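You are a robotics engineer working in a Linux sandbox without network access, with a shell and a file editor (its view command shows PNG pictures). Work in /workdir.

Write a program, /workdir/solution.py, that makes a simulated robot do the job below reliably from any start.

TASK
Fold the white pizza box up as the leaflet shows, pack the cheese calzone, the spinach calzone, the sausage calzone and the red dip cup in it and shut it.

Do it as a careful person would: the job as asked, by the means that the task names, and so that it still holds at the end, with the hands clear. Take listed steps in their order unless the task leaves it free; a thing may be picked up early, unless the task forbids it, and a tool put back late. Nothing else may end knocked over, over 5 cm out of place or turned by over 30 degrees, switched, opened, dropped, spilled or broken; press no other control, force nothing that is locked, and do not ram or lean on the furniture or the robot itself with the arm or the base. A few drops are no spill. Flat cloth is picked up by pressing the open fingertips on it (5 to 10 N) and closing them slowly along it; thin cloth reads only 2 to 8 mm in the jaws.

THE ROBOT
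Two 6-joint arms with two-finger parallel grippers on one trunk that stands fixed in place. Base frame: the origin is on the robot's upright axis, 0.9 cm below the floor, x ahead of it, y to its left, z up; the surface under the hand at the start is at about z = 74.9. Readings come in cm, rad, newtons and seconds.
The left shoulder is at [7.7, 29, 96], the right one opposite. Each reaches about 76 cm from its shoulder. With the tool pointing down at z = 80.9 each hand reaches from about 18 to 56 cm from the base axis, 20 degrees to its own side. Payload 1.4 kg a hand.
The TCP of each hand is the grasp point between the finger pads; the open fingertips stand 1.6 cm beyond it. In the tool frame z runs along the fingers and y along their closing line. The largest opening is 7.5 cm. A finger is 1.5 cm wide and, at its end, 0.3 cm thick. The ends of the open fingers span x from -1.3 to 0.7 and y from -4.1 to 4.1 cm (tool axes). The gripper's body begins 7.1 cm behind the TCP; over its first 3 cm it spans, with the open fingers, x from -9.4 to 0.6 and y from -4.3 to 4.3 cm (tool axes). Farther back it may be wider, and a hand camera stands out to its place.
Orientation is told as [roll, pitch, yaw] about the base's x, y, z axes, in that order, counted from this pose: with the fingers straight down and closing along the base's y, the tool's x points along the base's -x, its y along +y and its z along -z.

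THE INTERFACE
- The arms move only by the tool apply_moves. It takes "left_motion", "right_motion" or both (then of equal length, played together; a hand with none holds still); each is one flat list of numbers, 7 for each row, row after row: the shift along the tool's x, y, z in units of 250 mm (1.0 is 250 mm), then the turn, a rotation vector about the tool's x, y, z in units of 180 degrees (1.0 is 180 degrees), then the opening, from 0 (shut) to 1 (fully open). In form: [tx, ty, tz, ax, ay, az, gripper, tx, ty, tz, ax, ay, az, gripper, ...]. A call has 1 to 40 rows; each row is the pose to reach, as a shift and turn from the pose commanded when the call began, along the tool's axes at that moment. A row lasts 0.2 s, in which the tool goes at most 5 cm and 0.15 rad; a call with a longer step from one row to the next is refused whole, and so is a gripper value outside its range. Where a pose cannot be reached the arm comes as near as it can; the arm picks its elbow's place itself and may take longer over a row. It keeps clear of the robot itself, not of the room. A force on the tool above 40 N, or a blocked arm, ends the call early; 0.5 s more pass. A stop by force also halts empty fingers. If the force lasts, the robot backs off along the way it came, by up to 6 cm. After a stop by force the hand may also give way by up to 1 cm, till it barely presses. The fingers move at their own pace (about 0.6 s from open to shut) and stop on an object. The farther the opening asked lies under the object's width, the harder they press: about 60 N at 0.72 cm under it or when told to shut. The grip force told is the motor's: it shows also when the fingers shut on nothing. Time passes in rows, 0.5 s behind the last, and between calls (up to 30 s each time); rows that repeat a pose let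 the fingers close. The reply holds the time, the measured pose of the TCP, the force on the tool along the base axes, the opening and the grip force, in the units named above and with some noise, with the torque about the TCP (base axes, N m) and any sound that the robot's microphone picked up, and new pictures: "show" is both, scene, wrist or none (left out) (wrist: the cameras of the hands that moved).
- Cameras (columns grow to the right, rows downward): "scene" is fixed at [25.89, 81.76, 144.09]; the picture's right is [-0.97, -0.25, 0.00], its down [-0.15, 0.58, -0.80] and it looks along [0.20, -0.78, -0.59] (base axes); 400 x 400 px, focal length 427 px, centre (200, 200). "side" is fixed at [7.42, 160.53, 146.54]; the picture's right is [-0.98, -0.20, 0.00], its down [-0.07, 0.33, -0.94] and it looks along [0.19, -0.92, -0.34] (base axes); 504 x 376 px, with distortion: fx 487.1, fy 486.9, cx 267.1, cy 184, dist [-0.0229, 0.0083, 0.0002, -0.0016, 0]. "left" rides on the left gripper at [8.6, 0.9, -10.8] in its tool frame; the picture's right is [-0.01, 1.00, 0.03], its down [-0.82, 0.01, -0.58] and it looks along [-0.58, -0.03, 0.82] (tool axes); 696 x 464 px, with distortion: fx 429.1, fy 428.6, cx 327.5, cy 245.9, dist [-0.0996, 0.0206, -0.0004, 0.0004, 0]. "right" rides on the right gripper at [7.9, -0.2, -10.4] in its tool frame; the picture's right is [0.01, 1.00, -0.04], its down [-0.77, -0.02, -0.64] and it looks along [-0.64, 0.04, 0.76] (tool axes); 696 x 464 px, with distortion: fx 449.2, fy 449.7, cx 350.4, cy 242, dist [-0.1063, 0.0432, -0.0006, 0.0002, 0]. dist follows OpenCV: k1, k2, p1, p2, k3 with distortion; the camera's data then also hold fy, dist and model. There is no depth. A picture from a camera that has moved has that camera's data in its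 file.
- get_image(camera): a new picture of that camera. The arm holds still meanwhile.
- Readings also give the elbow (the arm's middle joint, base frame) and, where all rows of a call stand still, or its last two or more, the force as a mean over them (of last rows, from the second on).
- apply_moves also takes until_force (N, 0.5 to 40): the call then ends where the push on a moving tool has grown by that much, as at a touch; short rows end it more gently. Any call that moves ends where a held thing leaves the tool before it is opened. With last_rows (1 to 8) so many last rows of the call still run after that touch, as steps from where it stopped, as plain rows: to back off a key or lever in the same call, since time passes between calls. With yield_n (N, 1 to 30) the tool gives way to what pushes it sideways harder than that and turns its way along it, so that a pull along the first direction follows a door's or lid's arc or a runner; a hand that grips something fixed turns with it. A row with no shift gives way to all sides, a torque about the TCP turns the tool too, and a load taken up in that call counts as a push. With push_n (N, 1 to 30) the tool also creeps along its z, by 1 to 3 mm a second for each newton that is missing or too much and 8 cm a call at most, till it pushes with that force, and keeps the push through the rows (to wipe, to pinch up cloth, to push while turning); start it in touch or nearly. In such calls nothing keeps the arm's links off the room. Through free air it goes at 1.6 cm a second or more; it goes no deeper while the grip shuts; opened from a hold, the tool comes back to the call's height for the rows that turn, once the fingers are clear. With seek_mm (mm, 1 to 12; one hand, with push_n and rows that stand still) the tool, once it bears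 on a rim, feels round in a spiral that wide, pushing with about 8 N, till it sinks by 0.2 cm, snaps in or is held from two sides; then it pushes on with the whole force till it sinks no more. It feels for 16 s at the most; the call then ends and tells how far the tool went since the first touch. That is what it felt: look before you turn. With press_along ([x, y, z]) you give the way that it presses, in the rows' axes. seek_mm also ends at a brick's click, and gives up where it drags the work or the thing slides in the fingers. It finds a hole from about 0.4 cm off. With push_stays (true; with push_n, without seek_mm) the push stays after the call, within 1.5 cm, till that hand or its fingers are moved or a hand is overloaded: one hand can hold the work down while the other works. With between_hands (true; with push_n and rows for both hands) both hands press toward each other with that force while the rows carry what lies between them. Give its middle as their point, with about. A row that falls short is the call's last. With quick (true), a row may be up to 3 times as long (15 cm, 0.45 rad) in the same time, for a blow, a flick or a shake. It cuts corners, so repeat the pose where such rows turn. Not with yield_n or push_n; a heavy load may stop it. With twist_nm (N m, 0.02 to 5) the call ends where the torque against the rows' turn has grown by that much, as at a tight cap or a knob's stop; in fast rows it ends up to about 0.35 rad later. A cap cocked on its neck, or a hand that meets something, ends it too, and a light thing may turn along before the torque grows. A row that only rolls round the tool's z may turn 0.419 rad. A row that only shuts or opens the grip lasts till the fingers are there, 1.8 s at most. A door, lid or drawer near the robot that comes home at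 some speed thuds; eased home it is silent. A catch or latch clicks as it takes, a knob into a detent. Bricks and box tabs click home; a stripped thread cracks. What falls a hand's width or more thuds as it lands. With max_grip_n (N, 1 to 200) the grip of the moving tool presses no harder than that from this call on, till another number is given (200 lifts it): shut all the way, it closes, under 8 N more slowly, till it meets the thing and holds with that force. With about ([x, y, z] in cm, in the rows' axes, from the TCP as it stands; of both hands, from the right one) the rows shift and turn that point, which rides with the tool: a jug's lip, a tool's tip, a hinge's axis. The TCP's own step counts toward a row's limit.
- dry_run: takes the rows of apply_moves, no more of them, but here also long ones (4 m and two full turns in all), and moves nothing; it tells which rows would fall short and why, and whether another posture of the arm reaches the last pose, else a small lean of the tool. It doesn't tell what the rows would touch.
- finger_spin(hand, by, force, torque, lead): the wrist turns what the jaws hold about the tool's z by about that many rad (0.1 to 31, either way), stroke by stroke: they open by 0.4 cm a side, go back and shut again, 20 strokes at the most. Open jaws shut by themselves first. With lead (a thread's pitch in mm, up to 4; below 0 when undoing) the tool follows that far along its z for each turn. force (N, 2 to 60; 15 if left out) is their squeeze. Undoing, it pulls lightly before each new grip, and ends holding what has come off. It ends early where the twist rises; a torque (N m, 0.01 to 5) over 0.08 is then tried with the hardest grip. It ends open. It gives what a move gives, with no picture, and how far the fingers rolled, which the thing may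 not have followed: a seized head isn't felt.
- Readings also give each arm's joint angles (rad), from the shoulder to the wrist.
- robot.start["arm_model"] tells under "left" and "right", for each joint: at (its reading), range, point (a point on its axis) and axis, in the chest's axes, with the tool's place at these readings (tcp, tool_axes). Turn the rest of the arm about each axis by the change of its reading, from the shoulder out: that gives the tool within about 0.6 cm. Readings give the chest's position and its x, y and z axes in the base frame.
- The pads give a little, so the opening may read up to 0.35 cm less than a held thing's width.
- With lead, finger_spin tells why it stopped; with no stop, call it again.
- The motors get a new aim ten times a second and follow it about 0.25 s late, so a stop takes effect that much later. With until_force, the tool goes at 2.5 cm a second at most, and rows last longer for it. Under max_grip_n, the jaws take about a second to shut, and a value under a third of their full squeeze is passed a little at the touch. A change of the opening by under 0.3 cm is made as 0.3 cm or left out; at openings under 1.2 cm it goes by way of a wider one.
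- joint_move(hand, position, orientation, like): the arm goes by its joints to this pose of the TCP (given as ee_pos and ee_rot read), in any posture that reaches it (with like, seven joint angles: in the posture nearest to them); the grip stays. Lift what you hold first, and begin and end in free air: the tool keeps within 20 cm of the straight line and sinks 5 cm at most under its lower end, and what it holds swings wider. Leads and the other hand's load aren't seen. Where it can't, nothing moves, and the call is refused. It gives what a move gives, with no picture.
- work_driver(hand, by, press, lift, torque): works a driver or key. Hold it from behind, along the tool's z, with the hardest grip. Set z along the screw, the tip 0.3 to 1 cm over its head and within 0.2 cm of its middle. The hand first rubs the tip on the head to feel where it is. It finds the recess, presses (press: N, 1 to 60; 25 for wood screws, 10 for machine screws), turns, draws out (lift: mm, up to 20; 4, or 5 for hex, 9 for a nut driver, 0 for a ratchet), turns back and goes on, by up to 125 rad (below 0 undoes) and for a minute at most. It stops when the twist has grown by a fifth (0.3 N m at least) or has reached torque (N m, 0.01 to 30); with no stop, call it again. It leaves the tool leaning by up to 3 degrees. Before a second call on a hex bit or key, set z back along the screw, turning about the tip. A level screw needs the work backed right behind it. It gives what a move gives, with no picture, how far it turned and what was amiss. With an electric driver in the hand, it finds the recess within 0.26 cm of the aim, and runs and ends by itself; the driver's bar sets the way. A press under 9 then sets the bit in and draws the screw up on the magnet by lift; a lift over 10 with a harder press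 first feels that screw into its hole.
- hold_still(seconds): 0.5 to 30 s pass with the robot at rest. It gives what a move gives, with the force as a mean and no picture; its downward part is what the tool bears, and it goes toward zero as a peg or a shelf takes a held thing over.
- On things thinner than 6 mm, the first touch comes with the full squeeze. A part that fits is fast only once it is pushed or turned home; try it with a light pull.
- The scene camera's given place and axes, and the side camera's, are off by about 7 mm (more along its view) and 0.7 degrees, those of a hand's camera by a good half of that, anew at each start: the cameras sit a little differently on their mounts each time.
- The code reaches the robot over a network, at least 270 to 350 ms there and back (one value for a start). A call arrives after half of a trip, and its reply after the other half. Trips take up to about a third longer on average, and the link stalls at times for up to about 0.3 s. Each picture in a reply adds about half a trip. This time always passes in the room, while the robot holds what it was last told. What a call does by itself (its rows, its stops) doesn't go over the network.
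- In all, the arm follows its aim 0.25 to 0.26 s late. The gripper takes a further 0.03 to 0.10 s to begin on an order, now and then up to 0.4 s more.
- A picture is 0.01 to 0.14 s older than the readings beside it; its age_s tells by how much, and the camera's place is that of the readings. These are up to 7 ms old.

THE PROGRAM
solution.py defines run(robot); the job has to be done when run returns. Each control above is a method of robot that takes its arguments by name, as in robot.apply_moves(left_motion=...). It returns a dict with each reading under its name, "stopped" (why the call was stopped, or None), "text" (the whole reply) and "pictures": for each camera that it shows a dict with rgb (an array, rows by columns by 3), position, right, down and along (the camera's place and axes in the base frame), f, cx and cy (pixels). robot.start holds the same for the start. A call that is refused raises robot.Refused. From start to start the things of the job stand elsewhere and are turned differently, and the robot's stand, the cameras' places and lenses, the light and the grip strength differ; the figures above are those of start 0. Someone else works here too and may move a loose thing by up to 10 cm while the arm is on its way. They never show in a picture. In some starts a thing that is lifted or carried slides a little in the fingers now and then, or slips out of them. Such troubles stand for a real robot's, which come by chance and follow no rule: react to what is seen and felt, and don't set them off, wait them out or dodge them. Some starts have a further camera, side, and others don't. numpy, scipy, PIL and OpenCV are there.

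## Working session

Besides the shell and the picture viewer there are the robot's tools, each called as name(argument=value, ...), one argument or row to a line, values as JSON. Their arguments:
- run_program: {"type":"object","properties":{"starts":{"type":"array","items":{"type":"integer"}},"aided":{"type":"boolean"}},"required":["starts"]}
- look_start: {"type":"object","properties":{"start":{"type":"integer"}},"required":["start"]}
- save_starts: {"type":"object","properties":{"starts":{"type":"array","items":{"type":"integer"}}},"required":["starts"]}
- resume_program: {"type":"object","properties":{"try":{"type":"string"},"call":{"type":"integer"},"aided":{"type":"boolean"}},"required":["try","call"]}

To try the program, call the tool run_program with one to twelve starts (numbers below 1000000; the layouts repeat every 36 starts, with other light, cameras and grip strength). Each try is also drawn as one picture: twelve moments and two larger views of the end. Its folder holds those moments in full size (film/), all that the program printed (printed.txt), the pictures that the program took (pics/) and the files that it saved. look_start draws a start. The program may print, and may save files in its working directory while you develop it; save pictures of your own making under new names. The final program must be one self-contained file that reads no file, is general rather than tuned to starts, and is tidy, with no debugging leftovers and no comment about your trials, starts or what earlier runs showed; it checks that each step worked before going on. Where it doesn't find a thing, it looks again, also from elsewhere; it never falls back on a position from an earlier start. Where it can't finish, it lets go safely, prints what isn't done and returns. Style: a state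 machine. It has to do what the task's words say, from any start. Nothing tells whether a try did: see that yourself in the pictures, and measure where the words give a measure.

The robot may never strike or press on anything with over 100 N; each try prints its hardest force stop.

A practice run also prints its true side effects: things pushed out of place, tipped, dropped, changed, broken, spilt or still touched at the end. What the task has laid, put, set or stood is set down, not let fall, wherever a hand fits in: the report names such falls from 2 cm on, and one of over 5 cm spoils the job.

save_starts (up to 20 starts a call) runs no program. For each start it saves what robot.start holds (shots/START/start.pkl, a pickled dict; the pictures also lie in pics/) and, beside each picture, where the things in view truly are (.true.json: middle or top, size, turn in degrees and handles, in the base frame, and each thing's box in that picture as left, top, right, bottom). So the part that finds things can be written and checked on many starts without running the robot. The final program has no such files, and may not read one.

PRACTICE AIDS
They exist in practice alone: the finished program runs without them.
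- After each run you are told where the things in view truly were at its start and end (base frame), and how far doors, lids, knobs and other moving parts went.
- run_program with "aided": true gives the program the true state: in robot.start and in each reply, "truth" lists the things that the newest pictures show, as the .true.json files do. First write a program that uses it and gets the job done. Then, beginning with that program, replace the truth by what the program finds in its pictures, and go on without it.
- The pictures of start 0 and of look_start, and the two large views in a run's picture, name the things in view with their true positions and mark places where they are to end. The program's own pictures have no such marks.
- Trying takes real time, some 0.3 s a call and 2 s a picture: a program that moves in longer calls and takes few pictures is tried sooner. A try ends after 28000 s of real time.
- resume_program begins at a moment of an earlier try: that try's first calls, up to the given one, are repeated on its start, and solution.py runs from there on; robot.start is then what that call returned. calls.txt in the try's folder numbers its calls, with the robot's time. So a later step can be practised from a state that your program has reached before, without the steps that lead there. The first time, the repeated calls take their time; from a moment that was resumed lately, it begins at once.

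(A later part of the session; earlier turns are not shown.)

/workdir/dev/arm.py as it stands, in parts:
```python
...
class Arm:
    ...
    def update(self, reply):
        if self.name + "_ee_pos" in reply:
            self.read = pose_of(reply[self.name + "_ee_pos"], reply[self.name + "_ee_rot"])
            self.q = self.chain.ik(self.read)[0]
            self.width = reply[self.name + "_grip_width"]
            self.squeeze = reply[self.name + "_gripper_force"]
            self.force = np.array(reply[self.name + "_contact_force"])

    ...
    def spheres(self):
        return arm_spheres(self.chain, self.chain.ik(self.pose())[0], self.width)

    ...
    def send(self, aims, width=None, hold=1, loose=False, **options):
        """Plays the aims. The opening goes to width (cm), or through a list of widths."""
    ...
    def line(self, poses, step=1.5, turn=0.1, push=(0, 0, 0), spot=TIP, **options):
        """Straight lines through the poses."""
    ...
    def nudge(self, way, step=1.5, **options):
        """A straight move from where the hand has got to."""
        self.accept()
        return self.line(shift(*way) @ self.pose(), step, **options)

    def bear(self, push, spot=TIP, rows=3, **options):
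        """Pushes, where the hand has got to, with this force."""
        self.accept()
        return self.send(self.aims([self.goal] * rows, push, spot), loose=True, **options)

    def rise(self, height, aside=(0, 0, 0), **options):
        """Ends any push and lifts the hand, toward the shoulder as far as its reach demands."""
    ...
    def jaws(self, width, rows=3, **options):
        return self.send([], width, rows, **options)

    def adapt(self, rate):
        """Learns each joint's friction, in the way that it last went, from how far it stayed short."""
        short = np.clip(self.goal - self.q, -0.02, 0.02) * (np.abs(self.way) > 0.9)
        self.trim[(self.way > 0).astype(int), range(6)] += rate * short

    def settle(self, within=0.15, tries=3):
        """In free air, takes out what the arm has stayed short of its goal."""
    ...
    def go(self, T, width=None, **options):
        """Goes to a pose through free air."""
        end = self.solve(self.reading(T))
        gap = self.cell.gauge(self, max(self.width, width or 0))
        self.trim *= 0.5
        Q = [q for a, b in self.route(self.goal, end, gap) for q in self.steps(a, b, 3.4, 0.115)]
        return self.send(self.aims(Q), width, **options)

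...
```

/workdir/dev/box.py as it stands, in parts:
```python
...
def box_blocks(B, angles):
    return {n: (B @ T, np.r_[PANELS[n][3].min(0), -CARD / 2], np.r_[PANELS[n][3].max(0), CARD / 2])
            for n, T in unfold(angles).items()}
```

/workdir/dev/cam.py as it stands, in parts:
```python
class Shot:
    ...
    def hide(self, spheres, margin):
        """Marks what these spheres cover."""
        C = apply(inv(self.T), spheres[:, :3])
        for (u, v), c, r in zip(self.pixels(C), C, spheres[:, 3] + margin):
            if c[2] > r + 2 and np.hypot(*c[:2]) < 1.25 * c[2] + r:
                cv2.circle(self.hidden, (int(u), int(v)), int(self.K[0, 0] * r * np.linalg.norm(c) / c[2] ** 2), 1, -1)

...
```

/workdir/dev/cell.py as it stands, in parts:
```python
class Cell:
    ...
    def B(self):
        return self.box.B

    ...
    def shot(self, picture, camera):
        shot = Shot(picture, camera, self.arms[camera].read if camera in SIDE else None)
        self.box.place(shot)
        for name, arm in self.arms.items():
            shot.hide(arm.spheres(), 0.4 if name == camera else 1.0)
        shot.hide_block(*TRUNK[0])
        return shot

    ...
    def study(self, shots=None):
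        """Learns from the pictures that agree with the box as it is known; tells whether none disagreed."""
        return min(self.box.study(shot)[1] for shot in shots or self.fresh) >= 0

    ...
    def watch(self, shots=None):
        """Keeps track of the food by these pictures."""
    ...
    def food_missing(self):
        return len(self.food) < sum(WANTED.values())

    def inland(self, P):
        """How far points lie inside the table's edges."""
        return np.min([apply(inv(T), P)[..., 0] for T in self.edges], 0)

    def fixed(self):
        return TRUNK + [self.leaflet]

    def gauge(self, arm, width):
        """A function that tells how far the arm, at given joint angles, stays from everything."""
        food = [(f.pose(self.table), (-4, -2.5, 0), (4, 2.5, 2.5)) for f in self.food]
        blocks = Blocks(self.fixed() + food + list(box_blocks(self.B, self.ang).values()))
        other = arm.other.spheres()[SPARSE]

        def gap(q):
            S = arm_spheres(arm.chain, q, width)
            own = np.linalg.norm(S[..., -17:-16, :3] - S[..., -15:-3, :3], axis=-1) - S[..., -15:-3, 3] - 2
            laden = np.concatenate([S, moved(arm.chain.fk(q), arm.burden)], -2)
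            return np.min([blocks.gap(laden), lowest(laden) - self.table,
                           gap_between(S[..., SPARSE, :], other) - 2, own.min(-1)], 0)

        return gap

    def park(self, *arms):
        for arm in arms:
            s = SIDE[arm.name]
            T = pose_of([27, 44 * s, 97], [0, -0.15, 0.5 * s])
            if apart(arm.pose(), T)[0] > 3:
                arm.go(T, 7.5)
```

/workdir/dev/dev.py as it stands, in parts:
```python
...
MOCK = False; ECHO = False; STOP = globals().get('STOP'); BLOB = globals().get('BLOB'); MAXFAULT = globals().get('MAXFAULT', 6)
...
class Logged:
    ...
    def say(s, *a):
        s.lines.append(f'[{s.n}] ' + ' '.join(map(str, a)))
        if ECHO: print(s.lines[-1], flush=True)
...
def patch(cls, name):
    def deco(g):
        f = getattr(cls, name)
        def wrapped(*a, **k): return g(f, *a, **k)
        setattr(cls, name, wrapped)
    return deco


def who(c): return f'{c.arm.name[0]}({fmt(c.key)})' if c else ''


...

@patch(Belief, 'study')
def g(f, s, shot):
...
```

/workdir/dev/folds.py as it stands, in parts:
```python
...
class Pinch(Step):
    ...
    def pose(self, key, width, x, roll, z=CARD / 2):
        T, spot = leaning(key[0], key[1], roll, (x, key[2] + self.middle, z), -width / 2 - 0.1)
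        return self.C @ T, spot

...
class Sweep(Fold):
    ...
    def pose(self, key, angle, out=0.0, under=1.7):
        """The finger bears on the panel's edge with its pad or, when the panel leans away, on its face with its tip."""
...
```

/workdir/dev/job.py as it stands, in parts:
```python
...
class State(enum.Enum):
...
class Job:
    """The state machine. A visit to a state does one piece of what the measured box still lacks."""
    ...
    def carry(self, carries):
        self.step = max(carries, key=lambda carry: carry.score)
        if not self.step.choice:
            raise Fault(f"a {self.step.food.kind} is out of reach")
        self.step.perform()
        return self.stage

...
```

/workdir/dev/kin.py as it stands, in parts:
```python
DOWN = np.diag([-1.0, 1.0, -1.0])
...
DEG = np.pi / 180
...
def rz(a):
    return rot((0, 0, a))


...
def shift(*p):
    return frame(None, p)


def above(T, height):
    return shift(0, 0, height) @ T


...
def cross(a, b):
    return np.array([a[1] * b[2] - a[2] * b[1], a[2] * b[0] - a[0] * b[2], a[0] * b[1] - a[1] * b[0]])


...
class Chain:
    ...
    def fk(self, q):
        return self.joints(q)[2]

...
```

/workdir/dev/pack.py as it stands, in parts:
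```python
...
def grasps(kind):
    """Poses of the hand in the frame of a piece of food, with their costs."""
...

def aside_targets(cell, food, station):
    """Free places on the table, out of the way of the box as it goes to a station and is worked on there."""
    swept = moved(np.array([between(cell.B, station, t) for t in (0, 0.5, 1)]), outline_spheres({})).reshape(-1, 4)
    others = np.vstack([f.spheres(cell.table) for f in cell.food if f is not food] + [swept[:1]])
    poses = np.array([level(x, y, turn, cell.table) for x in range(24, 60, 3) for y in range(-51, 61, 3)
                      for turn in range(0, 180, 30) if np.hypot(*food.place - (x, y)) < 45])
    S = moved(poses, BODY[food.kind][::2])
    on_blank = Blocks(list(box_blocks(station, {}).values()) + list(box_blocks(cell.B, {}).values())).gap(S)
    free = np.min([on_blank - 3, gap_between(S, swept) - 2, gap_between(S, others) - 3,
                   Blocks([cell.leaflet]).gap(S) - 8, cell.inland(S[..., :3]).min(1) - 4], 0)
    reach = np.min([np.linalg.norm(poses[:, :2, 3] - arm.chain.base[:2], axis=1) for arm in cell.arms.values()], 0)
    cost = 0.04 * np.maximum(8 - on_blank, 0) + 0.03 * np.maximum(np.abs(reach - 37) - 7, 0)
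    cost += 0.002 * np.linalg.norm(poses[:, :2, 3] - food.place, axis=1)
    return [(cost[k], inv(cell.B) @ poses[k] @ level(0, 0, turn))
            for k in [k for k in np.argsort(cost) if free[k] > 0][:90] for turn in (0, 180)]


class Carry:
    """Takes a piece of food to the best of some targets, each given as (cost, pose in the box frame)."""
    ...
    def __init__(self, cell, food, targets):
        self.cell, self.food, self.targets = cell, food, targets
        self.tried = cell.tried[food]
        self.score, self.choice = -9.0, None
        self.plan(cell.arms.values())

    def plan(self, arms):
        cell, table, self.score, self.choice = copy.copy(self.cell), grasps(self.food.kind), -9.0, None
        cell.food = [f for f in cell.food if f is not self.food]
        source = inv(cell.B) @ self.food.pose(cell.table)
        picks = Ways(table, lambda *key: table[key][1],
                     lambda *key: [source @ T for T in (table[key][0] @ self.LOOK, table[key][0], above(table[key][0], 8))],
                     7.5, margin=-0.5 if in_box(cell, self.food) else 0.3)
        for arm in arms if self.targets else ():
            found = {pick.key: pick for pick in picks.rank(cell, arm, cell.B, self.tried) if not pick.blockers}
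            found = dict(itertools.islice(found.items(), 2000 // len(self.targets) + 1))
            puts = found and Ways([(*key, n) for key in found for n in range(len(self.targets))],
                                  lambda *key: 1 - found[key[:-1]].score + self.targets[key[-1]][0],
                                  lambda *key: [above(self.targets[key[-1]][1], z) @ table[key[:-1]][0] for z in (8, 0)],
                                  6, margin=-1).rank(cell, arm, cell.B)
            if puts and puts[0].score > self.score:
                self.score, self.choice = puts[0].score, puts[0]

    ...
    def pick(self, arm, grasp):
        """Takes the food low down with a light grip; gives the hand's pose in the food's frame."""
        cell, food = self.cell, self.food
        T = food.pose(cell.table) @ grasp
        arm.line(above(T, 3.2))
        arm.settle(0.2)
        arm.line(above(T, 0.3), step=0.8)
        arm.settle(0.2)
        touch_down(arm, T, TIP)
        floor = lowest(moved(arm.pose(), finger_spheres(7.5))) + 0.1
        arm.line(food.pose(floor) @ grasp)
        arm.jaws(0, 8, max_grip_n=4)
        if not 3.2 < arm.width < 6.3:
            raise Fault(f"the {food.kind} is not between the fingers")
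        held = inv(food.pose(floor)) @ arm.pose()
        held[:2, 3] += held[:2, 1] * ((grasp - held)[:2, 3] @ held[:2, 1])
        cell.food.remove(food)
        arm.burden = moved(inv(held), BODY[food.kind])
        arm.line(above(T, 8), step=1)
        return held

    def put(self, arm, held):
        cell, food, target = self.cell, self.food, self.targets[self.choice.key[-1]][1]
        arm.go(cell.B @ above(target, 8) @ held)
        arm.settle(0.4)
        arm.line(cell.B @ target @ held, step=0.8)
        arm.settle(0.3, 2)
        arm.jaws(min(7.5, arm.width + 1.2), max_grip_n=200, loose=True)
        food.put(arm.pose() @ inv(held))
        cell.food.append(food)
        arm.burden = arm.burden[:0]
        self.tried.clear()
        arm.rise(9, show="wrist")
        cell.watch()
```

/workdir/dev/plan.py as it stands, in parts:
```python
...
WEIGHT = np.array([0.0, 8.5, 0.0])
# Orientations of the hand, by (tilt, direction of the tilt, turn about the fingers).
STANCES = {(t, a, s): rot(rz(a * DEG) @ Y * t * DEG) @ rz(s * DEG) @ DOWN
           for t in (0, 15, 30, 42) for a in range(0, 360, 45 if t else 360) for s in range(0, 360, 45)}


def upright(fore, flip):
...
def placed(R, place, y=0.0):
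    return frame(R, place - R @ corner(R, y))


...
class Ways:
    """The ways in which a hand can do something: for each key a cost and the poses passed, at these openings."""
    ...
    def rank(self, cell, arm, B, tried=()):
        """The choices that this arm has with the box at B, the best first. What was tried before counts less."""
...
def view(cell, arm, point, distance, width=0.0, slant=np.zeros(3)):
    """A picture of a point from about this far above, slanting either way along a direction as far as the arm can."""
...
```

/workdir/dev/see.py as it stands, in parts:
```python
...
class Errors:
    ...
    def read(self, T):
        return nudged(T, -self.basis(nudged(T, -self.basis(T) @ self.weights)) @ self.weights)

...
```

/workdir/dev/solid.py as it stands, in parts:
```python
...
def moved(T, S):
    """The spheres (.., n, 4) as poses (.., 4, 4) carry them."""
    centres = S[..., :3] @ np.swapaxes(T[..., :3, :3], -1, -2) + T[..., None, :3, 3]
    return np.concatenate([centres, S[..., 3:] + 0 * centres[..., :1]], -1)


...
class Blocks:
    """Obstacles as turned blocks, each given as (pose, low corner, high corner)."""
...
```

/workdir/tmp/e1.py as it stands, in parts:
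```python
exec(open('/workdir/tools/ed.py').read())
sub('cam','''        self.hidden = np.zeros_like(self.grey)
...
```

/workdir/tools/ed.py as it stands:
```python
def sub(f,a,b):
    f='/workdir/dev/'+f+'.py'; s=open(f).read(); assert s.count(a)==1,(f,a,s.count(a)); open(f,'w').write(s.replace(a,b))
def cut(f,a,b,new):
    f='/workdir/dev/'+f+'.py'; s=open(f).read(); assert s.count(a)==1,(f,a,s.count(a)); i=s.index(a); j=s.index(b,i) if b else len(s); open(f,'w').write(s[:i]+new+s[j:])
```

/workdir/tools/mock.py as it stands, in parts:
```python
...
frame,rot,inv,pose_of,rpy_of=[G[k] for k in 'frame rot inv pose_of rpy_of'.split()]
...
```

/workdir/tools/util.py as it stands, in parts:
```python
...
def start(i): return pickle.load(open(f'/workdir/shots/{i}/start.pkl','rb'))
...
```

```bash
cd /workdir && cat > /tmp/e5.py <<'E'
exec(open('/workdir/tools/ed.py').read())
sub('plan','''# Orientations of the hand, by (tilt, direction of the tilt, turn about the fingers).
STANCES = {(t, a, s): rot(rz(a * DEG) @ Y * t * DEG) @ rz(s * DEG) @ DOWN
           for t in (0, 15, 30, 42) for a in range(0, 360, 45 if t else 360) for s in range(0, 360, 45)}

''','''

def stances(tilts, step):
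    """Orientations of the hand, by (tilt, direction of the tilt, turn about the fingers)."""
    return {(t, a, s): rot(rz(a * DEG) @ Y * t * DEG) @ rz(s * DEG) @ DOWN
            for t in tilts for a in range(0, 360, step if t else 360) for s in range(0, 360, step)}


STANCES = stances((0, 15, 30, 42), 45)

''')
sub('arm','''    def adapt(self, rate):''','''    def slack(self):
        """The aim that takes the strain off the joints, so that the hand does not creep on."""
        self.goal, self.way, self.load = self.q.copy(), np.zeros(6), np.zeros(6)
        return self.chain.fk(self.goal - self.SAG)

    def adapt(self, rate):''')
sub('pack','''        arm.line(food.pose(floor) @ grasp)
        arm.jaws(0, 8, max_grip_n=4)
''','''        arm.trim *= 0
        arm.line(food.pose(floor) @ grasp)
        arm.send([arm.slack()], 0, 8, max_grip_n=4)
''')
sub('pack','''        arm.go(cell.B @ above(target, 8) @ held)
        arm.settle(0.4)
''','''        arm.go(cell.B @ above(target, 8) @ held, show="wrist")
        cell.study()
        arm.line(cell.B @ above(target, 6.5) @ held)
        arm.settle(0.4)
''')
sub('pack','''        arm.rise(9, show="wrist")
        cell.watch()''','''        arm.rise(9, show="wrist")
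        cell.study()
        cell.watch()


def strokes(cell, food):
    """The best of the free ways to slide a piece of food, as {(direction, length): cost}."""
    blocks, out = Blocks([cell.leaflet] + cell.without(food).things()), {}
    for turn, length in itertools.product(range(0, 360, 20), (6, 11, 17)):
        path = food.spheres(cell.table) + np.linspace(0, length, 7)[:, None, None] * np.r_[rz(turn * DEG) @ X, 0]
        gap = np.minimum(blocks.gap(path), cell.inland(path[..., :3]).min(1) - 3)
        gain = awkward(cell, food.place) - awkward(cell, path[-1, :, :2].mean(0))
        if gain > -0.05 and (gap[1:] > min(gap[0] - 0.2, 2)).all():
            out[turn, length] = 0.05 * max(6 - gap[-1], 0) + 0.008 * length - gain
    return dict(sorted(out.items(), key=lambda item: item[1])[:12])


class Rake:
    """Slides a piece of food that lies where it cannot be grasped, with the shut fingers set down behind it."""

    STANCES = stances((0, 15, 30, 42, 51, 58), 30)
    changes = ()

    def __init__(self, cell, food):
        self.cell, self.food, self.tried = cell, food, cell.tried["Rake", "food"]
        costs, body = strokes(cell, food), food.spheres(0) - (*food.place, 0, 0)
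        along = {turn: rz(turn * DEG) @ X for turn, _ in costs}
        rear = {turn: (body[:, 3] - body[:, :3] @ a)[np.abs(body[:, :3] @ cross(Z, a)) < 1.5].max() for turn, a in along.items()}
        # A stroke is made with the tips trailing; the flatter the fingers lie, the more they may rest on the food.
        keys = [(turn, length, behind, *stance) for turn, length in costs for stance, R in self.STANCES.items()
                for behind, flat in ((1.5, -0.1), (0.3, 0.6), (-0.8, 0.7)) if -R[:, 2] @ along[turn] > flat]

        def poses(turn, length, behind, *stance):
            R, a = self.STANCES[stance], along[turn]
            height = max(0, 2 + (behind + 1.3) * R[2, 2] / max(-R[:, 2] @ a, 0.05))
            T = inv(cell.B) @ placed(R, (*food.place, cell.table + height) - (rear[turn] + behind) * a)
            return [shift(*(s * a + z * Z) @ cell.B[:3, :3]) @ T for s, z in ((0, 4), (0, 0), (length + 1, 0), (length, 6))]

        ways = keys and Ways(keys, lambda turn, length, behind, *_: costs[turn, length] + 0.25 * (1.5 - behind), poses, 0, margin=0.3)
        choices = [c for arm in cell.arms.values() if ways for c in ways.rank(cell.without(food), arm, cell.B, self.tried)]
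        self.choice = max((c for c in choices if not c.blockers), key=lambda c: c.score, default=None)

    def perform(self):
        cell, food, arm = self.cell, self.food, self.choice.arm
        (turn, length), start = self.choice.key[:2], np.r_[food.place, cell.table]
        along, (hover, low) = rz(turn * DEG) @ X, cell.B @ self.choice.poses[:2]
        food.doubt += 1
        cell.watch(view(cell, arm, start, 32))
        if food not in cell.food or np.linalg.norm(food.place - start[:2]) > 1:
            return
        self.tried.append((arm.name, self.choice.key))
        cell.park(arm.other)
        arm.go(hover, 0)
        arm.settle(0.3)
        arm.line(low, step=0.8)
        arm.bear(-2.5 * Z)
        arm.nudge((length + 1) * along, 0.8, push=2 * along - 2 * Z, loose=True)
        arm.rise(6, -along)
        food.put(shift(*length * along) @ food.pose(0))
        cell.watch(view(cell, arm, start + 0.6 * length * along, 38))''')
sub('pack','''    reach = np.min([np.linalg.norm(poses[:, :2, 3] - arm.chain.base[:2], axis=1) for arm in cell.arms.values()], 0)
    cost = 0.04 * np.maximum(8 - on_blank, 0) + 0.03 * np.maximum(np.abs(reach - 37) - 7, 0)
''','''    cost = 0.04 * np.maximum(8 - on_blank, 0) + awkward(cell, poses[:, :2, 3])
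''')
sub('pack','''def aside_targets(''','''def awkward(cell, P):
    """The cost of food lying at these places, too far from the shoulders or too near them."""
    reach = np.min([np.linalg.norm(P - arm.chain.base[:2], axis=-1) for arm in cell.arms.values()], 0)
    return 0.03 * np.maximum(np.abs(reach - 37) - 7, 0) + 0.04 * np.maximum(29 - P[..., 0], 0)


def aside_targets(''')
sub('pack','''        self.score, self.choice = -9.0, None
        self.plan(cell.arms.values())

    def plan(self, arms):
        cell, table, self.score, self.choice = copy.copy(self.cell), grasps(self.food.kind), -9.0, None
        cell.food = [f for f in cell.food if f is not self.food]
''','''        self.score, self.ease, self.choice = -9.0, -9.0, None
        self.plan()

    def plan(self):
        cell, table = self.cell.without(self.food), grasps(self.food.kind)
''')
sub('pack','''        for arm in arms if self.targets else ():
''','''        for arm in cell.arms.values() if self.targets else ():
''')
sub('pack','''            found = dict(itertools.islice(''','''            self.ease = max([self.ease] + [pick.score for pick in found.values()])
            found = dict(itertools.islice(''')
sub('cell','''        food = [(f.pose(self.table), (-4, -2.5, 0), (4, 2.5, 2.5)) for f in self.food]
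        blocks = Blocks(self.fixed() + food + list(box_blocks(self.B, self.ang).values()))
''','''        blocks = Blocks(self.fixed() + self.things())
''')
sub('cell','''    def gauge(self''','''    def things(self):
        food = [(f.pose(self.table), (-4, -2.5, 0), (4, 2.5, 2.5)) for f in self.food]
        return food + list(box_blocks(self.B, self.ang).values())

    def without(self, food):
        """The cell as it would be without this piece of food."""
        cell = copy.copy(self)
        cell.food = [f for f in self.food if f is not food]
        return cell

    def gauge(self''')
sub('cell','''            shot.hide(arm.spheres(), 0.4''','''            shot.hide(np.vstack([arm.spheres(), moved(arm.pose(), arm.burden)]), 0.4''')
sub('job','''        if not self.step.choice:
            raise''','''        if self.step.ease < 0.2:
            rake = Rake(self.cell, self.step.food)
            if rake.choice and not (self.step.choice and len(rake.tried) > 5):
                self.step = rake
        if not self.step.choice:
            raise''')
sub('dev','''@patch(Belief, 'study')''','''@patch(Rake, 'perform')
def g(f, s):
    n0 = R.n; p = s.food.place; nm = min(R.food, key=lambda n: np.linalg.norm(p - R.food[n]['centre'][:2]), default=None); t0 = R.food.get(nm)
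    try: f(s)
    finally:
        t = R.food.get(nm)
        R.say(n0, 'Rake', nm and nm[:3], p.round(), who(s.choice), f'v{s.choice.score:.2f}', *(['true', np.round(t0['centre'][:2]), t0['yaw'], np.round(t['centre'][:2]), t['yaw']] if t and not MOCK else []))


@patch(Belief, 'study')''')
E
python3 /tmp/e5.py && cat > dev/x6.py <<'E'
MAXFAULT = 3
CHEAT = True
Job.VISITS.update({State.SHUT: 3, State.CHECK: 1, State.SIDES: 8})
def _sides(j):
    c = j.cell
    if c.food_missing(): return State.FIND_FOOD
    C = [Carry(c, f, aside_targets(c, f, c.B)[:20]) for f in c.food]
    hard = [x for x in C if x.ease < 0.45]
    if not hard: return State.DONE
    return j.carry(hard)
Job.sides = _sides
E
./mk x6 && for n in 3 4 8 10 13 19 21 23 25 26 27 28 30 31 32 33 34 35; do echo $n; done | xargs -P2 -n9 sh -c 'OMP_NUM_THREADS=1 python3 tools/mock.py "$@"' _ | cut -c1-150; for n in 3 4 8 10 13 19 21 23 25 26 27 28 30 31 32 33 34 35; do echo -n "$n: "; grep -E 'Rake' tmp/mock$n.txt | cut -d' ' -f5- | tr '\n' ';'; echo; done
```

```text
26 [23] END SIDES faults 0 cpu 3 moves 0 carries 0
3 [34] END SIDES faults 0 cpu 4 moves 0 carries 0
27 [27] END SIDES faults 0 cpu 2 moves 0 carries 0
4 [37] END SIDES faults 0 cpu 4 moves 0 carries 0
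28 [40] END SIDES faults 0 cpu 4 moves 0 carries 0
8 [28] END SIDES faults 0 cpu 3 moves 0 carries 0
30 [40] END SIDES faults 0 cpu 3 moves 0 carries 1
10 [34] END SIDES faults 0 cpu 3 moves 0 carries 0
13 [39] END SIDES faults 0 cpu 3 moves 0 carries 1
19 [26] END SIDES faults 0 cpu 2 moves 0 carries 0
31 [68] END SIDES faults 0 cpu 6 moves 0 carries 1
21 [25] END SIDES faults 0 cpu 2 moves 0 carries 0
32 [28] END SIDES faults 0 cpu 2 moves 0 carries 0
23 [28] END SIDES faults 0 cpu 2 moves 0 carries 0
33 [35] END SIDES faults 0 cpu 4 moves 0 carries 0
25 [25] END SIDES faults 0 cpu 3 moves 0 carries 0
34 [28] END SIDES faults 0 cpu 3 moves 0 carries 0
35 [37] END SIDES faults 0 cpu 3 moves 0 carries 1
3: [76. 29.] l(100,6,1.5,51,180,90) v0.86;[75. 35.] l(220,11,0.3,58,180,270) v0.86;
4: [ 75. -23.] r(280,6,1.5,51,210,90) v0.82;[ 76. -29.] r(260,6,1.5,58,180,300) v0.70;[ 75. -35.] r(180,11,0.3,58,180,90) v0.72;
8: [24. 37.] l(300,11,1.5,30,0,300) v0.95;
10: [75. 35.] l(180,6,0.3,58,180,270) v0.67;[69. 35.] l(140,17,1.5,51,180,60) v1.08;
13: [58. 43.] l(200,6,1.5,51,210,90) v1.12;
19: [66. 48.] l(220,11,1.5,51,180,300) v1.19;
21: [72. 36.] l(180,11,1.5,51,180,270) v1.22;
23: [70. 36.] l(180,17,1.5,51,180,300) v1.35;
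25: [ 65. -43.] r(180,11,1.5,51,150,270) v1.20;
26: [ 74. -36.] r(200,17,0.3,58,180,270) v1.01;
27: [74. 38.] l(180,17,0.3,58,180,270) v1.08;
28: [ 66. -24.] r(260,11,1.5,42,180,0) v0.95;[ 64. -35.] r(200,17,1.5,51,150,270) v1.17;[22. 43.] l(300,6,1.5,30,0,90) v0.94;
30: [74. 46.] l(180,17,0.3,58,180,270) v0.58;
31: [ 65. -23.] r(280,6,1.5,30,180,90) v0.92;[ 66. -29.] r(260,6,1.5,42,210,30) v0.92;[ 65. -35.] r(80,6,1.5,51,150,270) v0.86;[ 66. -29.] r(100,6,1.5,42,180,300) v0.77;[ 65. -23.] r(260,11,1.5,51,210,330) v0.75;
32: [74. 16.] l(160,17,0.3,58,180,90) v0.89;
33: [72. 28.] l(160,17,1.5,51,180,90) v1.23;[ 21. -38.] r(280,17,1.5,30,0,270) v1.18;
34: [64. 32.] l(180,11,1.5,42,180,270) v1.21;
35: [71. 42.] l(140,11,1.5,51,180,270) v1.04;
```

```bash
cd /workdir && python3 - <<'E'
exec(open('/workdir/tools/ed.py').read())
sub('pack','0.05 * max(6 - gap[-1], 0) + 0.008 * length - gain','0.05 * max(6 - gap[-1], 0) + 0.016 * length - 2 * gain')
E
./blob 082_start15 565 082_start22 580 082_start12 588 081_start7 667; ./mk x3 && python3 tools/mock.py 15 22 31 | cut -c1-200; ./mk blob x6
```

```text
/workdir/runs/082_start15 565 1795.2
/workdir/runs/082_start22 580 1796.8
/workdir/runs/082_start12 588 1809.7
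/workdir/runs/081_start7 667 2094.9
15 [516] END CHECK faults 0 cpu 17 moves 3 carries 5
22 [539] END CHECK faults 0 cpu 34 moves 2 carries 7
31 [164] END EARS faults 3 cpu 10 moves 1 carries 0 FAULT EARS a calzone is out of reach
```

run_program(
  starts=[3,8,10,28,30,33],
  aided=true,
)

```text
start 3: the program ran to its end; ended at 134 s after 29 calls; force stops 0; side effects: none; picture: runs/083_start3/film.png
truly, at the start (base frame, cm): white pizza box middle [42.3, 1.0, 75.1], turned 167.0 degrees; cheese calzone middle [54.0, -54.3, 76.0], turned 153.0 degrees; white pizza box inside top [42.3, 0.8, 75.3], turned 167.0 degrees; spinach calzone middle [75.6, 29.1, 76.0], turned -4.0 degrees; sausage calzone middle [49.2, 38.9, 76.0], turned -42.0 degrees; red dip cup middle [24.9, -39.3, 76.3], turned 67.0 degrees; white pizza box right front ear middle [32.7, 16.7, 75.1], turned to -0.0 degrees (shut 90.0, open 0.0); white pizza box right back ear middle [26.9, -9.1, 75.1], turned to 0.0 degrees (shut 90.0, open 0.0); white pizza box right side middle [29.8, 3.8, 75.1], turned to 0.0 degrees (shut 90.0, open 0.0); white pizza box right lid wing middle [25.0, -22.2, 75.1], turned to 0.0 degrees (shut 90.0, open 0.0); white pizza box front wall middle [45.2, 14.0, 75.1], turned to -0.0 degrees (shut 90.0, open 0.0); white pizza box back wall middle [39.4, -12.0, 75.1], turned to -0.0 degrees (shut 90.0, open 0.0); white pizza box wall top middle [45.9, 16.9, 75.1], turned to -0.0 degrees (shut 90.0, open 0.0); white pizza box inner wall middle [46.5, 19.8, 75.1], turned to 0.0 degrees (shut 90.0, open 0.0); white pizza box lid middle [36.6, -24.5, 75.1], turned to 0.0 degrees (shut 90.0, open 0.0); white pizza box left front ear middle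 [57.7, 11.1, 75.1], turned to -0.0 degrees (shut 90.0, open 0.0)
truly, at the end (base frame, cm): white pizza box middle [42.3, 1.0, 75.1], turned 167.0 degrees; cheese calzone middle [54.0, -54.3, 76.0], turned 153.0 degrees; white pizza box inside top [42.3, 0.8, 75.3], turned 167.0 degrees; spinach calzone middle [57.1, 29.8, 76.0], turned -3.0 degrees; sausage calzone middle [49.2, 38.9, 76.0], turned -42.0 degrees; red dip cup middle [24.9, -39.3, 76.3], turned 67.0 degrees; white pizza box lid flap middle [33.9, -36.5, 75.1], turned to 0.0 degrees (shut 90.0, open 0.0); white pizza box inner wall middle [46.5, 19.8, 75.1], turned to 0.0 degrees (shut 90.0, open 0.0); white pizza box wall top middle [45.9, 16.9, 75.1], turned to -0.0 degrees (shut 90.0, open 0.0); white pizza box left front ear middle [57.7, 11.1, 75.1], turned to -0.0 degrees (shut 90.0, open 0.0); white pizza box front wall middle [45.2, 14.0, 75.1], turned to -0.0 degrees (shut 90.0, open 0.0); white pizza box lid middle [36.6, -24.5, 75.1], turned to 0.0 degrees (shut 90.0, open 0.0); white pizza box right lid wing middle [25.0, -22.2, 75.1], turned to 0.0 degrees (shut 90.0, open 0.0); white pizza box left lid wing middle [48.0, -27.4, 75.1], turned to 0.0 degrees (shut 90.0, open 0.0); white pizza box right front ear middle [32.7, 16.7, 75.1], turned to -0.0 degrees (shut 90.0, open 0.0); leaflet middle [79.0, 0.5, 88.3], turned -110.0 degrees
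truly, parts that move: white pizza box right front ear turns from 90 (shut) to 0 (open) degrees: -0 at the start, -0 to -0 on the way, -0 at the end; white pizza box right back ear turns from 90 (shut) to 0 (open) degrees: 0 at the start, 0 to 0 on the way, 0 at the end; white pizza box right side turns from 90 (shut) to 0 (open) degrees: 0 at the start, 0 to 0 on the way, 0 at the end; white pizza box right lid wing turns from 90 (shut) to 0 (open) degrees: 0 at the start, 0 to 0 on the way, 0 at the end; white pizza box front wall turns from 90 (shut) to 0 (open) degrees: -0 at the start, -0 to -0 on the way, -0 at the end; white pizza box back wall turns from 90 (shut) to 0 (open) degrees: -0 at the start, -0 to -0 on the way, -0 at the end; white pizza box wall top turns from 90 (shut) to 0 (open) degrees: -0 at the start, -0 to -0 on the way, -0 at the end; white pizza box inner wall turns from 90 (shut) to 0 (open) degrees: 0 at the start, 0 to 0 on the way, 0 at the end
[29] END SIDES faults 0 cpu 13

start 8: the program ran to its end; ended at 548 s after 117 calls; force stops 0; side effects: none; picture: runs/083_start8/film.png
truly, at the start (base frame, cm): white pizza box middle [29.1, 5.8, 75.0], turned 176.0 degrees; cheese calzone middle [23.6, 37.2, 75.8], turned 95.0 degrees; white pizza box inside top [29.1, 5.6, 75.1], turned 176.0 degrees; spinach calzone middle [40.3, -55.7, 75.8], turned 40.0 degrees; sausage calzone middle [60.9, 15.9, 75.8], turned -48.0 degrees; red dip cup middle [15.9, -52.3, 76.1], turned -179.0 degrees; white pizza box right side middle [16.3, 6.7, 75.0], turned to 0.0 degrees (shut 90.0, open 0.0); white pizza box front wall middle [30.0, 19.1, 75.0], turned to -0.0 degrees (shut 90.0, open 0.0); white pizza box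 back wall middle [28.2, -7.5, 75.0], turned to -0.0 degrees (shut 90.0, open 0.0); white pizza box wall top middle [30.2, 22.1, 75.0], turned to -0.0 degrees (shut 90.0, open 0.0); white pizza box right front ear middle [17.3, 19.9, 75.0], turned to -0.0 degrees (shut 90.0, open 0.0); white pizza box left side middle [41.9, 4.9, 75.0], turned to 0.0 degrees (shut 90.0, open 0.0); white pizza box right back ear middle [15.4, -6.6, 75.0], turned to 0.0 degrees (shut 90.0, open 0.0); white pizza box inner wall middle [30.4, 25.0, 75.0], turned to 0.0 degrees (shut 90.0, open 0.0); filling hopper middle [37.1, -79.7, 78.1], turned 82.0 degrees; white pizza box left front ear middle [42.8, 18.1, 75.0], turned to -0.0 degrees (shut 90.0, open 0.0)
truly, at the end (base frame, cm): white pizza box middle [29.1, 5.8, 75.0], turned 176.0 degrees; cheese calzone middle [23.6, 37.2, 75.8], turned 95.0 degrees; white pizza box inside top [29.1, 5.6, 75.1], turned 176.0 degrees; spinach calzone middle [40.3, -55.7, 75.8], turned 40.0 degrees; sausage calzone middle [60.9, 15.9, 75.8], turned -48.0 degrees; red dip cup middle [15.9, -52.3, 76.1], turned -179.0 degrees; white pizza box lid flap middle [26.5, -32.6, 75.0], turned to 0.0 degrees (shut 90.0, open 0.0); white pizza box inner wall middle [30.4, 25.0, 75.0], turned to 0.0 degrees (shut 90.0, open 0.0); white pizza box wall top middle [30.2, 22.1, 75.0], turned to -0.0 degrees (shut 90.0, open 0.0); white pizza box lid middle [27.3, -20.3, 75.0], turned to 0.0 degrees (shut 90.0, open 0.0); white pizza box front wall middle [30.0, 19.1, 75.0], turned to -0.0 degrees (shut 90.0, open 0.0); white pizza box left lid wing middle [39.1, -21.5, 75.0], turned to 0.0 degrees (shut 90.0, open 0.0); white pizza box right front ear middle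 [17.3, 19.9, 75.0], turned to -0.0 degrees (shut 90.0, open 0.0); white pizza box right lid wing middle [15.5, -19.8, 75.0], turned to 0.0 degrees (shut 90.0, open 0.0); white pizza box left front ear middle [42.8, 18.1, 75.0], turned to -0.0 degrees (shut 90.0, open 0.0); filling hopper middle [37.1, -79.7, 78.1], turned 82.0 degrees
truly, parts that move: white pizza box right side turns from 90 (shut) to 0 (open) degrees: 0 at the start, 0 to 0 on the way, 0 at the end; white pizza box front wall turns from 90 (shut) to 0 (open) degrees: -0 at the start, -0 to -0 on the way, -0 at the end; white pizza box back wall turns from 90 (shut) to 0 (open) degrees: -0 at the start, -0 to -0 on the way, -0 at the end; white pizza box wall top turns from 90 (shut) to 0 (open) degrees: -0 at the start, -0 to -0 on the way, -0 at the end; white pizza box right front ear turns from 90 (shut) to 0 (open) degrees: -0 at the start, -0 to -0 on the way, -0 at the end; white pizza box left side turns from 90 (shut) to 0 (open) degrees: 0 at the start, 0 to 0 on the way, 0 at the end; white pizza box right back ear turns from 90 (shut) to 0 (open) degrees: 0 at the start, 0 to 0 on the way, 0 at the end; white pizza box inner wall turns from 90 (shut) to 0 (open) degrees: 0 at the start, 0 to 0 on the way, 0 at the end
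Not done: fold the sides up, fold the ears in, roll the front wall over the ears, fold the lid's wings and flap, pack the food, shut the lid, check the shut box. Last trouble: it did not work in several tries.
[117] END SIDES faults 0 cpu 28

start 10: the program ran to its end; ended at 166 s after 34 calls; force stops 0; side effects: none; picture: runs/083_start10/film.png
truly, at the start (base frame, cm): white pizza box middle [42.4, 15.9, 74.4], turned 144.0 degrees; cheese calzone middle [41.8, 49.5, 75.3], turned 107.0 degrees; white pizza box inside top [42.3, 15.8, 74.6], turned 144.0 degrees; spinach calzone middle [42.8, -36.3, 75.3], turned -169.0 degrees; sausage calzone middle [74.8, 34.9, 75.3], turned -80.0 degrees; red dip cup middle [58.1, -22.7, 75.6], turned -137.0 degrees; white pizza box right side middle [32.0, 23.5, 74.4], turned to 0.0 degrees (shut 90.0, open 0.0); white pizza box right back ear middle [24.2, 12.7, 74.4], turned to 0.0 degrees (shut 90.0, open 0.0); white pizza box back wall middle [34.5, 5.2, 74.4], turned to -0.0 degrees (shut 90.0, open 0.0); filling hopper middle [34.2, -64.0, 77.5], turned 76.0 degrees; white pizza box right front ear middle [39.8, 34.2, 74.4], turned to -0.0 degrees (shut 90.0, open 0.0); white pizza box right lid wing middle [17.2, 1.5, 74.4], turned to 0.0 degrees (shut 90.0, open 0.0); yellow finger guard middle [41.0, -65.7, 77.4], turned 76.0 degrees; white pizza box lid middle [27.0, -5.2, 74.4], turned to 0.0 degrees (shut 90.0, open 0.0); white pizza box front wall middle [50.2, 26.7, 74.4], turned to -0.0 degrees (shut 90.0, open 0.0); yellow finger guard middle [44.9, -66.6, 77.4], turned 76.0 degrees
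truly, at the end (base frame, cm): white pizza box middle [42.4, 15.9, 74.4], turned 144.0 degrees; cheese calzone middle [41.8, 49.5, 75.3], turned 107.0 degrees; white pizza box inside top [42.3, 15.8, 74.6], turned 144.0 degrees; spinach calzone middle [42.8, -36.3, 75.3], turned -169.0 degrees; sausage calzone middle [53.8, 45.8, 75.3], turned -56.0 degrees; red dip cup middle [58.1, -22.7, 75.6], turned -137.0 degrees; white pizza box inner wall middle [53.7, 31.5, 74.4], turned to 0.0 degrees (shut 90.0, open 0.0); white pizza box wall top middle [51.9, 29.1, 74.4], turned to -0.0 degrees (shut 90.0, open 0.0); white pizza box front wall middle [50.2, 26.7, 74.4], turned to -0.0 degrees (shut 90.0, open 0.0); white pizza box right front ear middle [39.8, 34.2, 74.4], turned to -0.0 degrees (shut 90.0, open 0.0); filling hopper middle [34.2, -64.0, 77.5], turned 76.0 degrees; yellow finger guard middle [41.0, -65.7, 77.4], turned 76.0 degrees; white pizza box left front ear middle [60.5, 19.1, 74.4], turned to -0.0 degrees (shut 90.0, open 0.0); yellow finger guard middle [44.9, -66.6, 77.4], turned 76.0 degrees; slotted block middle [42.9, -66.1, 75.2], turned 76.0 degrees; white pizza box right side middle [32.0, 23.5, 74.4], turned to 0.0 degrees (shut 90.0, open 0.0)
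truly, parts that move: white pizza box right side turns from 90 (shut) to 0 (open) degrees: 0 at the start, 0 to 0 on the way, 0 at the end; white pizza box right back ear turns from 90 (shut) to 0 (open) degrees: 0 at the start, 0 to 0 on the way, 0 at the end; white pizza box back wall turns from 90 (shut) to 0 (open) degrees: -0 at the start, -0 to -0 on the way, -0 at the end; white pizza box right front ear turns from 90 (shut) to 0 (open) degrees: -0 at the start, -0 to -0 on the way, -0 at the end; white pizza box right lid wing turns from 90 (shut) to 0 (open) degrees: 0 at the start, 0 to 0 on the way, 0 at the end; white pizza box lid turns from 90 (shut) to 0 (open) degrees: 0 at the start, 0 to 0 on the way, 0 at the end; white pizza box front wall turns from 90 (shut) to 0 (open) degrees: -0 at the start, -0 to -0 on the way, -0 at the end; white pizza box left side turns from 90 (shut) to 0 (open) degrees: 0 at the start, 0 to 0 on the way, 0 at the end
[34] END SIDES faults 0 cpu 13

start 28: the program ran to its end; ended at 182 s after 42 calls; force stops 0; side effects: none; picture: runs/083_start28/film.png
truly, at the start (base frame, cm): white pizza box middle [38.7, 10.2, 74.8], turned -160.0 degrees; cheese calzone middle [65.9, -23.8, 75.7], turned 93.0 degrees; white pizza box inside top [38.7, 10.0, 75.0], turned -160.0 degrees; spinach calzone middle [35.0, 40.5, 75.7], turned 86.0 degrees; sausage calzone middle [21.6, 43.4, 75.7], turned 126.0 degrees; red dip cup middle [39.1, -40.0, 76.0], turned 82.0 degrees; white pizza box wall top middle [33.2, 25.5, 74.8], turned to -0.0 degrees (shut 90.0, open 0.0); white pizza box inner wall middle [32.2, 28.3, 74.8], turned to 0.0 degrees (shut 90.0, open 0.0); white pizza box front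 wall middle [34.2, 22.7, 74.8], turned to -0.0 degrees (shut 90.0, open 0.0); white pizza box right front ear middle [22.1, 18.3, 74.8], turned to -0.0 degrees (shut 90.0, open 0.0); white pizza box left front ear middle [46.2, 27.0, 74.8], turned to -0.0 degrees (shut 90.0, open 0.0); white pizza box right lid wing middle [36.5, -18.8, 74.8], turned to 0.0 degrees (shut 90.0, open 0.0); white pizza box right side middle [26.6, 5.8, 74.8], turned to 0.0 degrees (shut 90.0, open 0.0); white pizza box lid flap middle [51.6, -26.1, 74.8], turned to 0.0 degrees (shut 90.0, open 0.0); white pizza box left side middle [50.7, 14.5, 74.8], turned to 0.0 degrees (shut 90.0, open 0.0); white pizza box lid middle [47.5, -14.4, 74.8], turned to 0.0 degrees (shut 90.0, open 0.0)
truly, at the end (base frame, cm): white pizza box middle [38.7, 10.2, 74.8], turned -160.0 degrees; cheese calzone middle [49.5, -42.4, 75.7], turned 132.0 degrees; white pizza box inside top [38.7, 10.0, 75.0], turned -160.0 degrees; spinach calzone middle [35.0, 40.5, 75.7], turned 86.0 degrees; sausage calzone middle [27.4, 38.8, 75.7], turned 126.0 degrees; red dip cup middle [39.1, -40.0, 76.0], turned 82.0 degrees; white pizza box inner wall middle [32.2, 28.3, 74.8], turned to 0.0 degrees (shut 90.0, open 0.0); white pizza box wall top middle [33.2, 25.5, 74.8], turned to -0.0 degrees (shut 90.0, open 0.0); white pizza box right front ear middle [22.1, 18.3, 74.8], turned to -0.0 degrees (shut 90.0, open 0.0); white pizza box front wall middle [34.2, 22.7, 74.8], turned to -0.0 degrees (shut 90.0, open 0.0); white pizza box right lid wing middle [36.5, -18.8, 74.8], turned to 0.0 degrees (shut 90.0, open 0.0); white pizza box lid flap middle [51.6, -26.1, 74.8], turned to 0.0 degrees (shut 90.0, open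 0.0); white pizza box left front ear middle [46.2, 27.0, 74.8], turned to -0.0 degrees (shut 90.0, open 0.0); white pizza box right side middle [26.6, 5.8, 74.8], turned to 0.0 degrees (shut 90.0, open 0.0); white pizza box lid middle [47.5, -14.4, 74.8], turned to 0.0 degrees (shut 90.0, open 0.0); white pizza box right back ear middle [31.1, -6.6, 74.8], turned to 0.0 degrees (shut 90.0, open 0.0)
truly, parts that move: white pizza box wall top turns from 90 (shut) to 0 (open) degrees: -0 at the start, -0 to -0 on the way, -0 at the end; white pizza box inner wall turns from 90 (shut) to 0 (open) degrees: 0 at the start, 0 to 0 on the way, 0 at the end; white pizza box front wall turns from 90 (shut) to 0 (open) degrees: -0 at the start, -0 to -0 on the way, -0 at the end; white pizza box right front ear turns from 90 (shut) to 0 (open) degrees: -0 at the start, -0 to -0 on the way, -0 at the end; white pizza box left front ear turns from 90 (shut) to 0 (open) degrees: -0 at the start, -0 to -0 on the way, -0 at the end; white pizza box right lid wing turns from 90 (shut) to 0 (open) degrees: 0 at the start, 0 to 0 on the way, 0 at the end; white pizza box right side turns from 90 (shut) to 0 (open) degrees: 0 at the start, 0 to 0 on the way, 0 at the end; white pizza box lid flap turns from 90 (shut) to 0 (open) degrees: 0 at the start, 0 to 0 on the way, 0 at the end
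[42] END SIDES faults 0 cpu 14

start 30: the program ran to its end; ended at 193 s after 46 calls; force stops 0; side effects: none; picture: runs/083_start30/film.png
truly, at the start (base frame, cm): white pizza box middle [47.2, 19.0, 74.2], turned 160.0 degrees; cheese calzone middle [47.0, 53.4, 75.1], turned -11.0 degrees; white pizza box inside top [47.2, 18.9, 74.3], turned 160.0 degrees; spinach calzone middle [74.5, 46.0, 75.1], turned 108.0 degrees; sausage calzone middle [50.1, -34.3, 75.1], turned 84.0 degrees; red dip cup middle [57.4, -11.9, 75.3], turned 47.0 degrees; white pizza box right side middle [35.2, 23.4, 74.2], turned to 0.0 degrees (shut 90.0, open 0.0); white pizza box right back ear middle [30.7, 10.9, 74.2], turned to 0.0 degrees (shut 90.0, open 0.0); white pizza box right front ear middle [39.6, 35.8, 74.2], turned to 0.0 degrees (shut 90.0, open 0.0); white pizza box back wall middle [42.7, 6.5, 74.2], turned to -0.0 degrees (shut 90.0, open 0.0); white pizza box lid flap middle [34.3, -17.2, 74.2], turned to 0.0 degrees (shut 90.0, open 0.0); white pizza box front wall middle [51.7, 31.6, 74.2], turned to -0.0 degrees (shut 90.0, open 0.0); white pizza box wall top middle [52.7, 34.4, 74.2], turned to -0.0 degrees (shut 90.0, open 0.0); white pizza box right lid wing middle [27.2, -1.9, 74.2], turned to 0.0 degrees (shut 90.0, open 0.0); white pizza box inner wall middle [53.7, 37.2, 74.2], turned to -0.0 degrees (shut 90.0, open 0.0); white pizza box left side middle [59.3, 14.7, 74.2], turned to 0.0 degrees (shut 90.0, open 0.0)
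truly, at the end (base frame, cm): white pizza box middle [47.2, 19.0, 74.2], turned 160.0 degrees; cheese calzone middle [46.9, 53.4, 75.1], turned -13.0 degrees; white pizza box inside top [47.2, 18.9, 74.3], turned 160.0 degrees; spinach calzone middle [54.2, 47.4, 75.1], turned 106.0 degrees; sausage calzone middle [50.1, -34.3, 75.1], turned 84.0 degrees; red dip cup middle [57.4, -11.9, 75.3], turned 47.0 degrees; white pizza box inner wall middle [53.7, 37.2, 74.2], turned to -0.0 degrees (shut 90.0, open 0.0); white pizza box wall top middle [52.7, 34.4, 74.2], turned to -0.0 degrees (shut 90.0, open 0.0); white pizza box right front ear middle [39.6, 35.8, 74.2], turned to 0.0 degrees (shut 90.0, open 0.0); white pizza box front wall middle [51.7, 31.6, 74.2], turned to -0.0 degrees (shut 90.0, open 0.0); white pizza box left front ear middle [63.7, 27.2, 74.2], turned to -0.0 degrees (shut 90.0, open 0.0); white pizza box right side middle [35.2, 23.4, 74.2], turned to 0.0 degrees (shut 90.0, open 0.0); white pizza box lid flap middle [34.3, -17.2, 74.2], turned to 0.0 degrees (shut 90.0, open 0.0); white pizza box left side middle [59.3, 14.7, 74.2], turned to 0.0 degrees (shut 90.0, open 0.0); white pizza box right back ear middle [30.7, 10.9, 74.2], turned to 0.0 degrees (shut 90.0, open 0.0)
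truly, parts that move: white pizza box right side turns from 90 (shut) to 0 (open) degrees: 0 at the start, 0 to 0 on the way, 0 at the end; white pizza box right back ear turns from 90 (shut) to 0 (open) degrees: 0 at the start, 0 to 0 on the way, 0 at the end; white pizza box right front ear turns from 90 (shut) to 0 (open) degrees: 0 at the start, 0 to 0 on the way, 0 at the end; white pizza box back wall turns from 90 (shut) to 0 (open) degrees: -0 at the start, -0 to -0 on the way, -0 at the end; white pizza box lid flap turns from 90 (shut) to 0 (open) degrees: 0 at the start, 0 to 0 on the way, 0 at the end; white pizza box front wall turns from 90 (shut) to 0 (open) degrees: -0 at the start, -0 to -0 on the way, -0 at the end; white pizza box wall top turns from 90 (shut) to 0 (open) degrees: -0 at the start, -0 to -0 on the way, -0 at the end; white pizza box right lid wing turns from 90 (shut) to 0 (open) degrees: 0 at the start, 0 to 0 on the way, 0 at the end
[46] END SIDES faults 0 cpu 14

start 33: the program ran to its end; ended at 175 s after 39 calls; force stops 0; side effects: none; picture: runs/083_start33/film.png
truly, at the start (base frame, cm): white pizza box middle [42.6, 5.1, 73.7], turned 162.0 degrees; cheese calzone middle [72.1, 27.6, 74.5], turned -65.0 degrees; white pizza box inside top [42.5, 5.0, 73.8], turned 162.0 degrees; spinach calzone middle [57.3, 49.6, 74.5], turned 163.0 degrees; sausage calzone middle [21.4, -38.3, 74.5], turned 55.0 degrees; red dip cup middle [39.3, -42.6, 74.8], turned 166.0 degrees; white pizza box back wall middle [38.5, -7.6, 73.7], turned to -0.0 degrees (shut 90.0, open 0.0); white pizza box right back ear middle [26.3, -3.6, 73.7], turned to 0.0 degrees (shut 90.0, open 0.0); white pizza box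 lid middle [34.6, -19.7, 73.7], turned to 0.0 degrees (shut 90.0, open 0.0); white pizza box right lid wing middle [23.2, -16.5, 73.7], turned to 0.0 degrees (shut 90.0, open 0.0); white pizza box left back ear middle [50.7, -11.4, 73.7], turned to 0.0 degrees (shut 90.0, open 0.0); white pizza box right side middle [30.4, 9.0, 73.7], turned to 0.0 degrees (shut 90.0, open 0.0); white pizza box left lid wing middle [45.7, -23.7, 73.7], turned to 0.0 degrees (shut 90.0, open 0.0); white pizza box lid flap middle [30.8, -31.5, 73.7], turned to 0.0 degrees (shut 90.0, open 0.0); white pizza box left side middle [54.8, 1.2, 73.7], turned to 0.0 degrees (shut 90.0, open 0.0); leaflet middle [64.1, -23.2, 86.8], turned -113.0 degrees
truly, at the end (base frame, cm): white pizza box middle [42.6, 5.1, 73.7], turned 162.0 degrees; cheese calzone middle [55.4, 34.1, 74.5], turned -62.0 degrees; white pizza box inside top [42.5, 5.0, 73.8], turned 162.0 degrees; spinach calzone middle [57.3, 49.6, 74.5], turned 163.0 degrees; sausage calzone middle [24.6, -56.3, 74.5], turned 54.0 degrees; red dip cup middle [39.3, -42.6, 74.8], turned 166.0 degrees; white pizza box inner wall middle [48.4, 23.5, 73.7], turned to 0.0 degrees (shut 90.0, open 0.0); white pizza box wall top middle [47.5, 20.7, 73.7], turned to -0.0 degrees (shut 90.0, open 0.0); white pizza box front wall middle [46.6, 17.8, 73.7], turned to -0.0 degrees (shut 90.0, open 0.0); white pizza box lid flap middle [30.8, -31.5, 73.7], turned to 0.0 degrees (shut 90.0, open 0.0); filling hopper middle [16.6, -57.0, 76.8], turned 85.0 degrees; white pizza box left front ear middle [58.8, 13.9, 73.7], turned to -0.0 degrees (shut 90.0, open 0.0); white pizza box right front ear middle [34.4, 21.7, 73.7], turned to -0.0 degrees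 (shut 90.0, open 0.0); yellow finger guard middle [22.4, -68.4, 76.7], turned 66.0 degrees; white pizza box lid middle [34.6, -19.7, 73.7], turned to 0.0 degrees (shut 90.0, open 0.0); yellow finger guard middle [26.1, -70.1, 76.7], turned 66.0 degrees
truly, parts that move: white pizza box back wall turns from 90 (shut) to 0 (open) degrees: -0 at the start, -0 to -0 on the way, -0 at the end; white pizza box right back ear turns from 90 (shut) to 0 (open) degrees: 0 at the start, 0 to 0 on the way, 0 at the end; white pizza box lid turns from 90 (shut) to 0 (open) degrees: 0 at the start, 0 to 0 on the way, 0 at the end; white pizza box right lid wing turns from 90 (shut) to 0 (open) degrees: 0 at the start, 0 to 0 on the way, 0 at the end; white pizza box left back ear turns from 90 (shut) to 0 (open) degrees: 0 at the start, 0 to 0 on the way, 0 at the end; white pizza box right side turns from 90 (shut) to 0 (open) degrees: 0 at the start, 0 to 0 on the way, 0 at the end; white pizza box left lid wing turns from 90 (shut) to 0 (open) degrees: 0 at the start, 0 to 0 on the way, 0 at the end; white pizza box lid flap turns from 90 (shut) to 0 (open) degrees: 0 at the start, 0 to 0 on the way, 0 at the end
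[39] END SIDES faults 0 cpu 13
```

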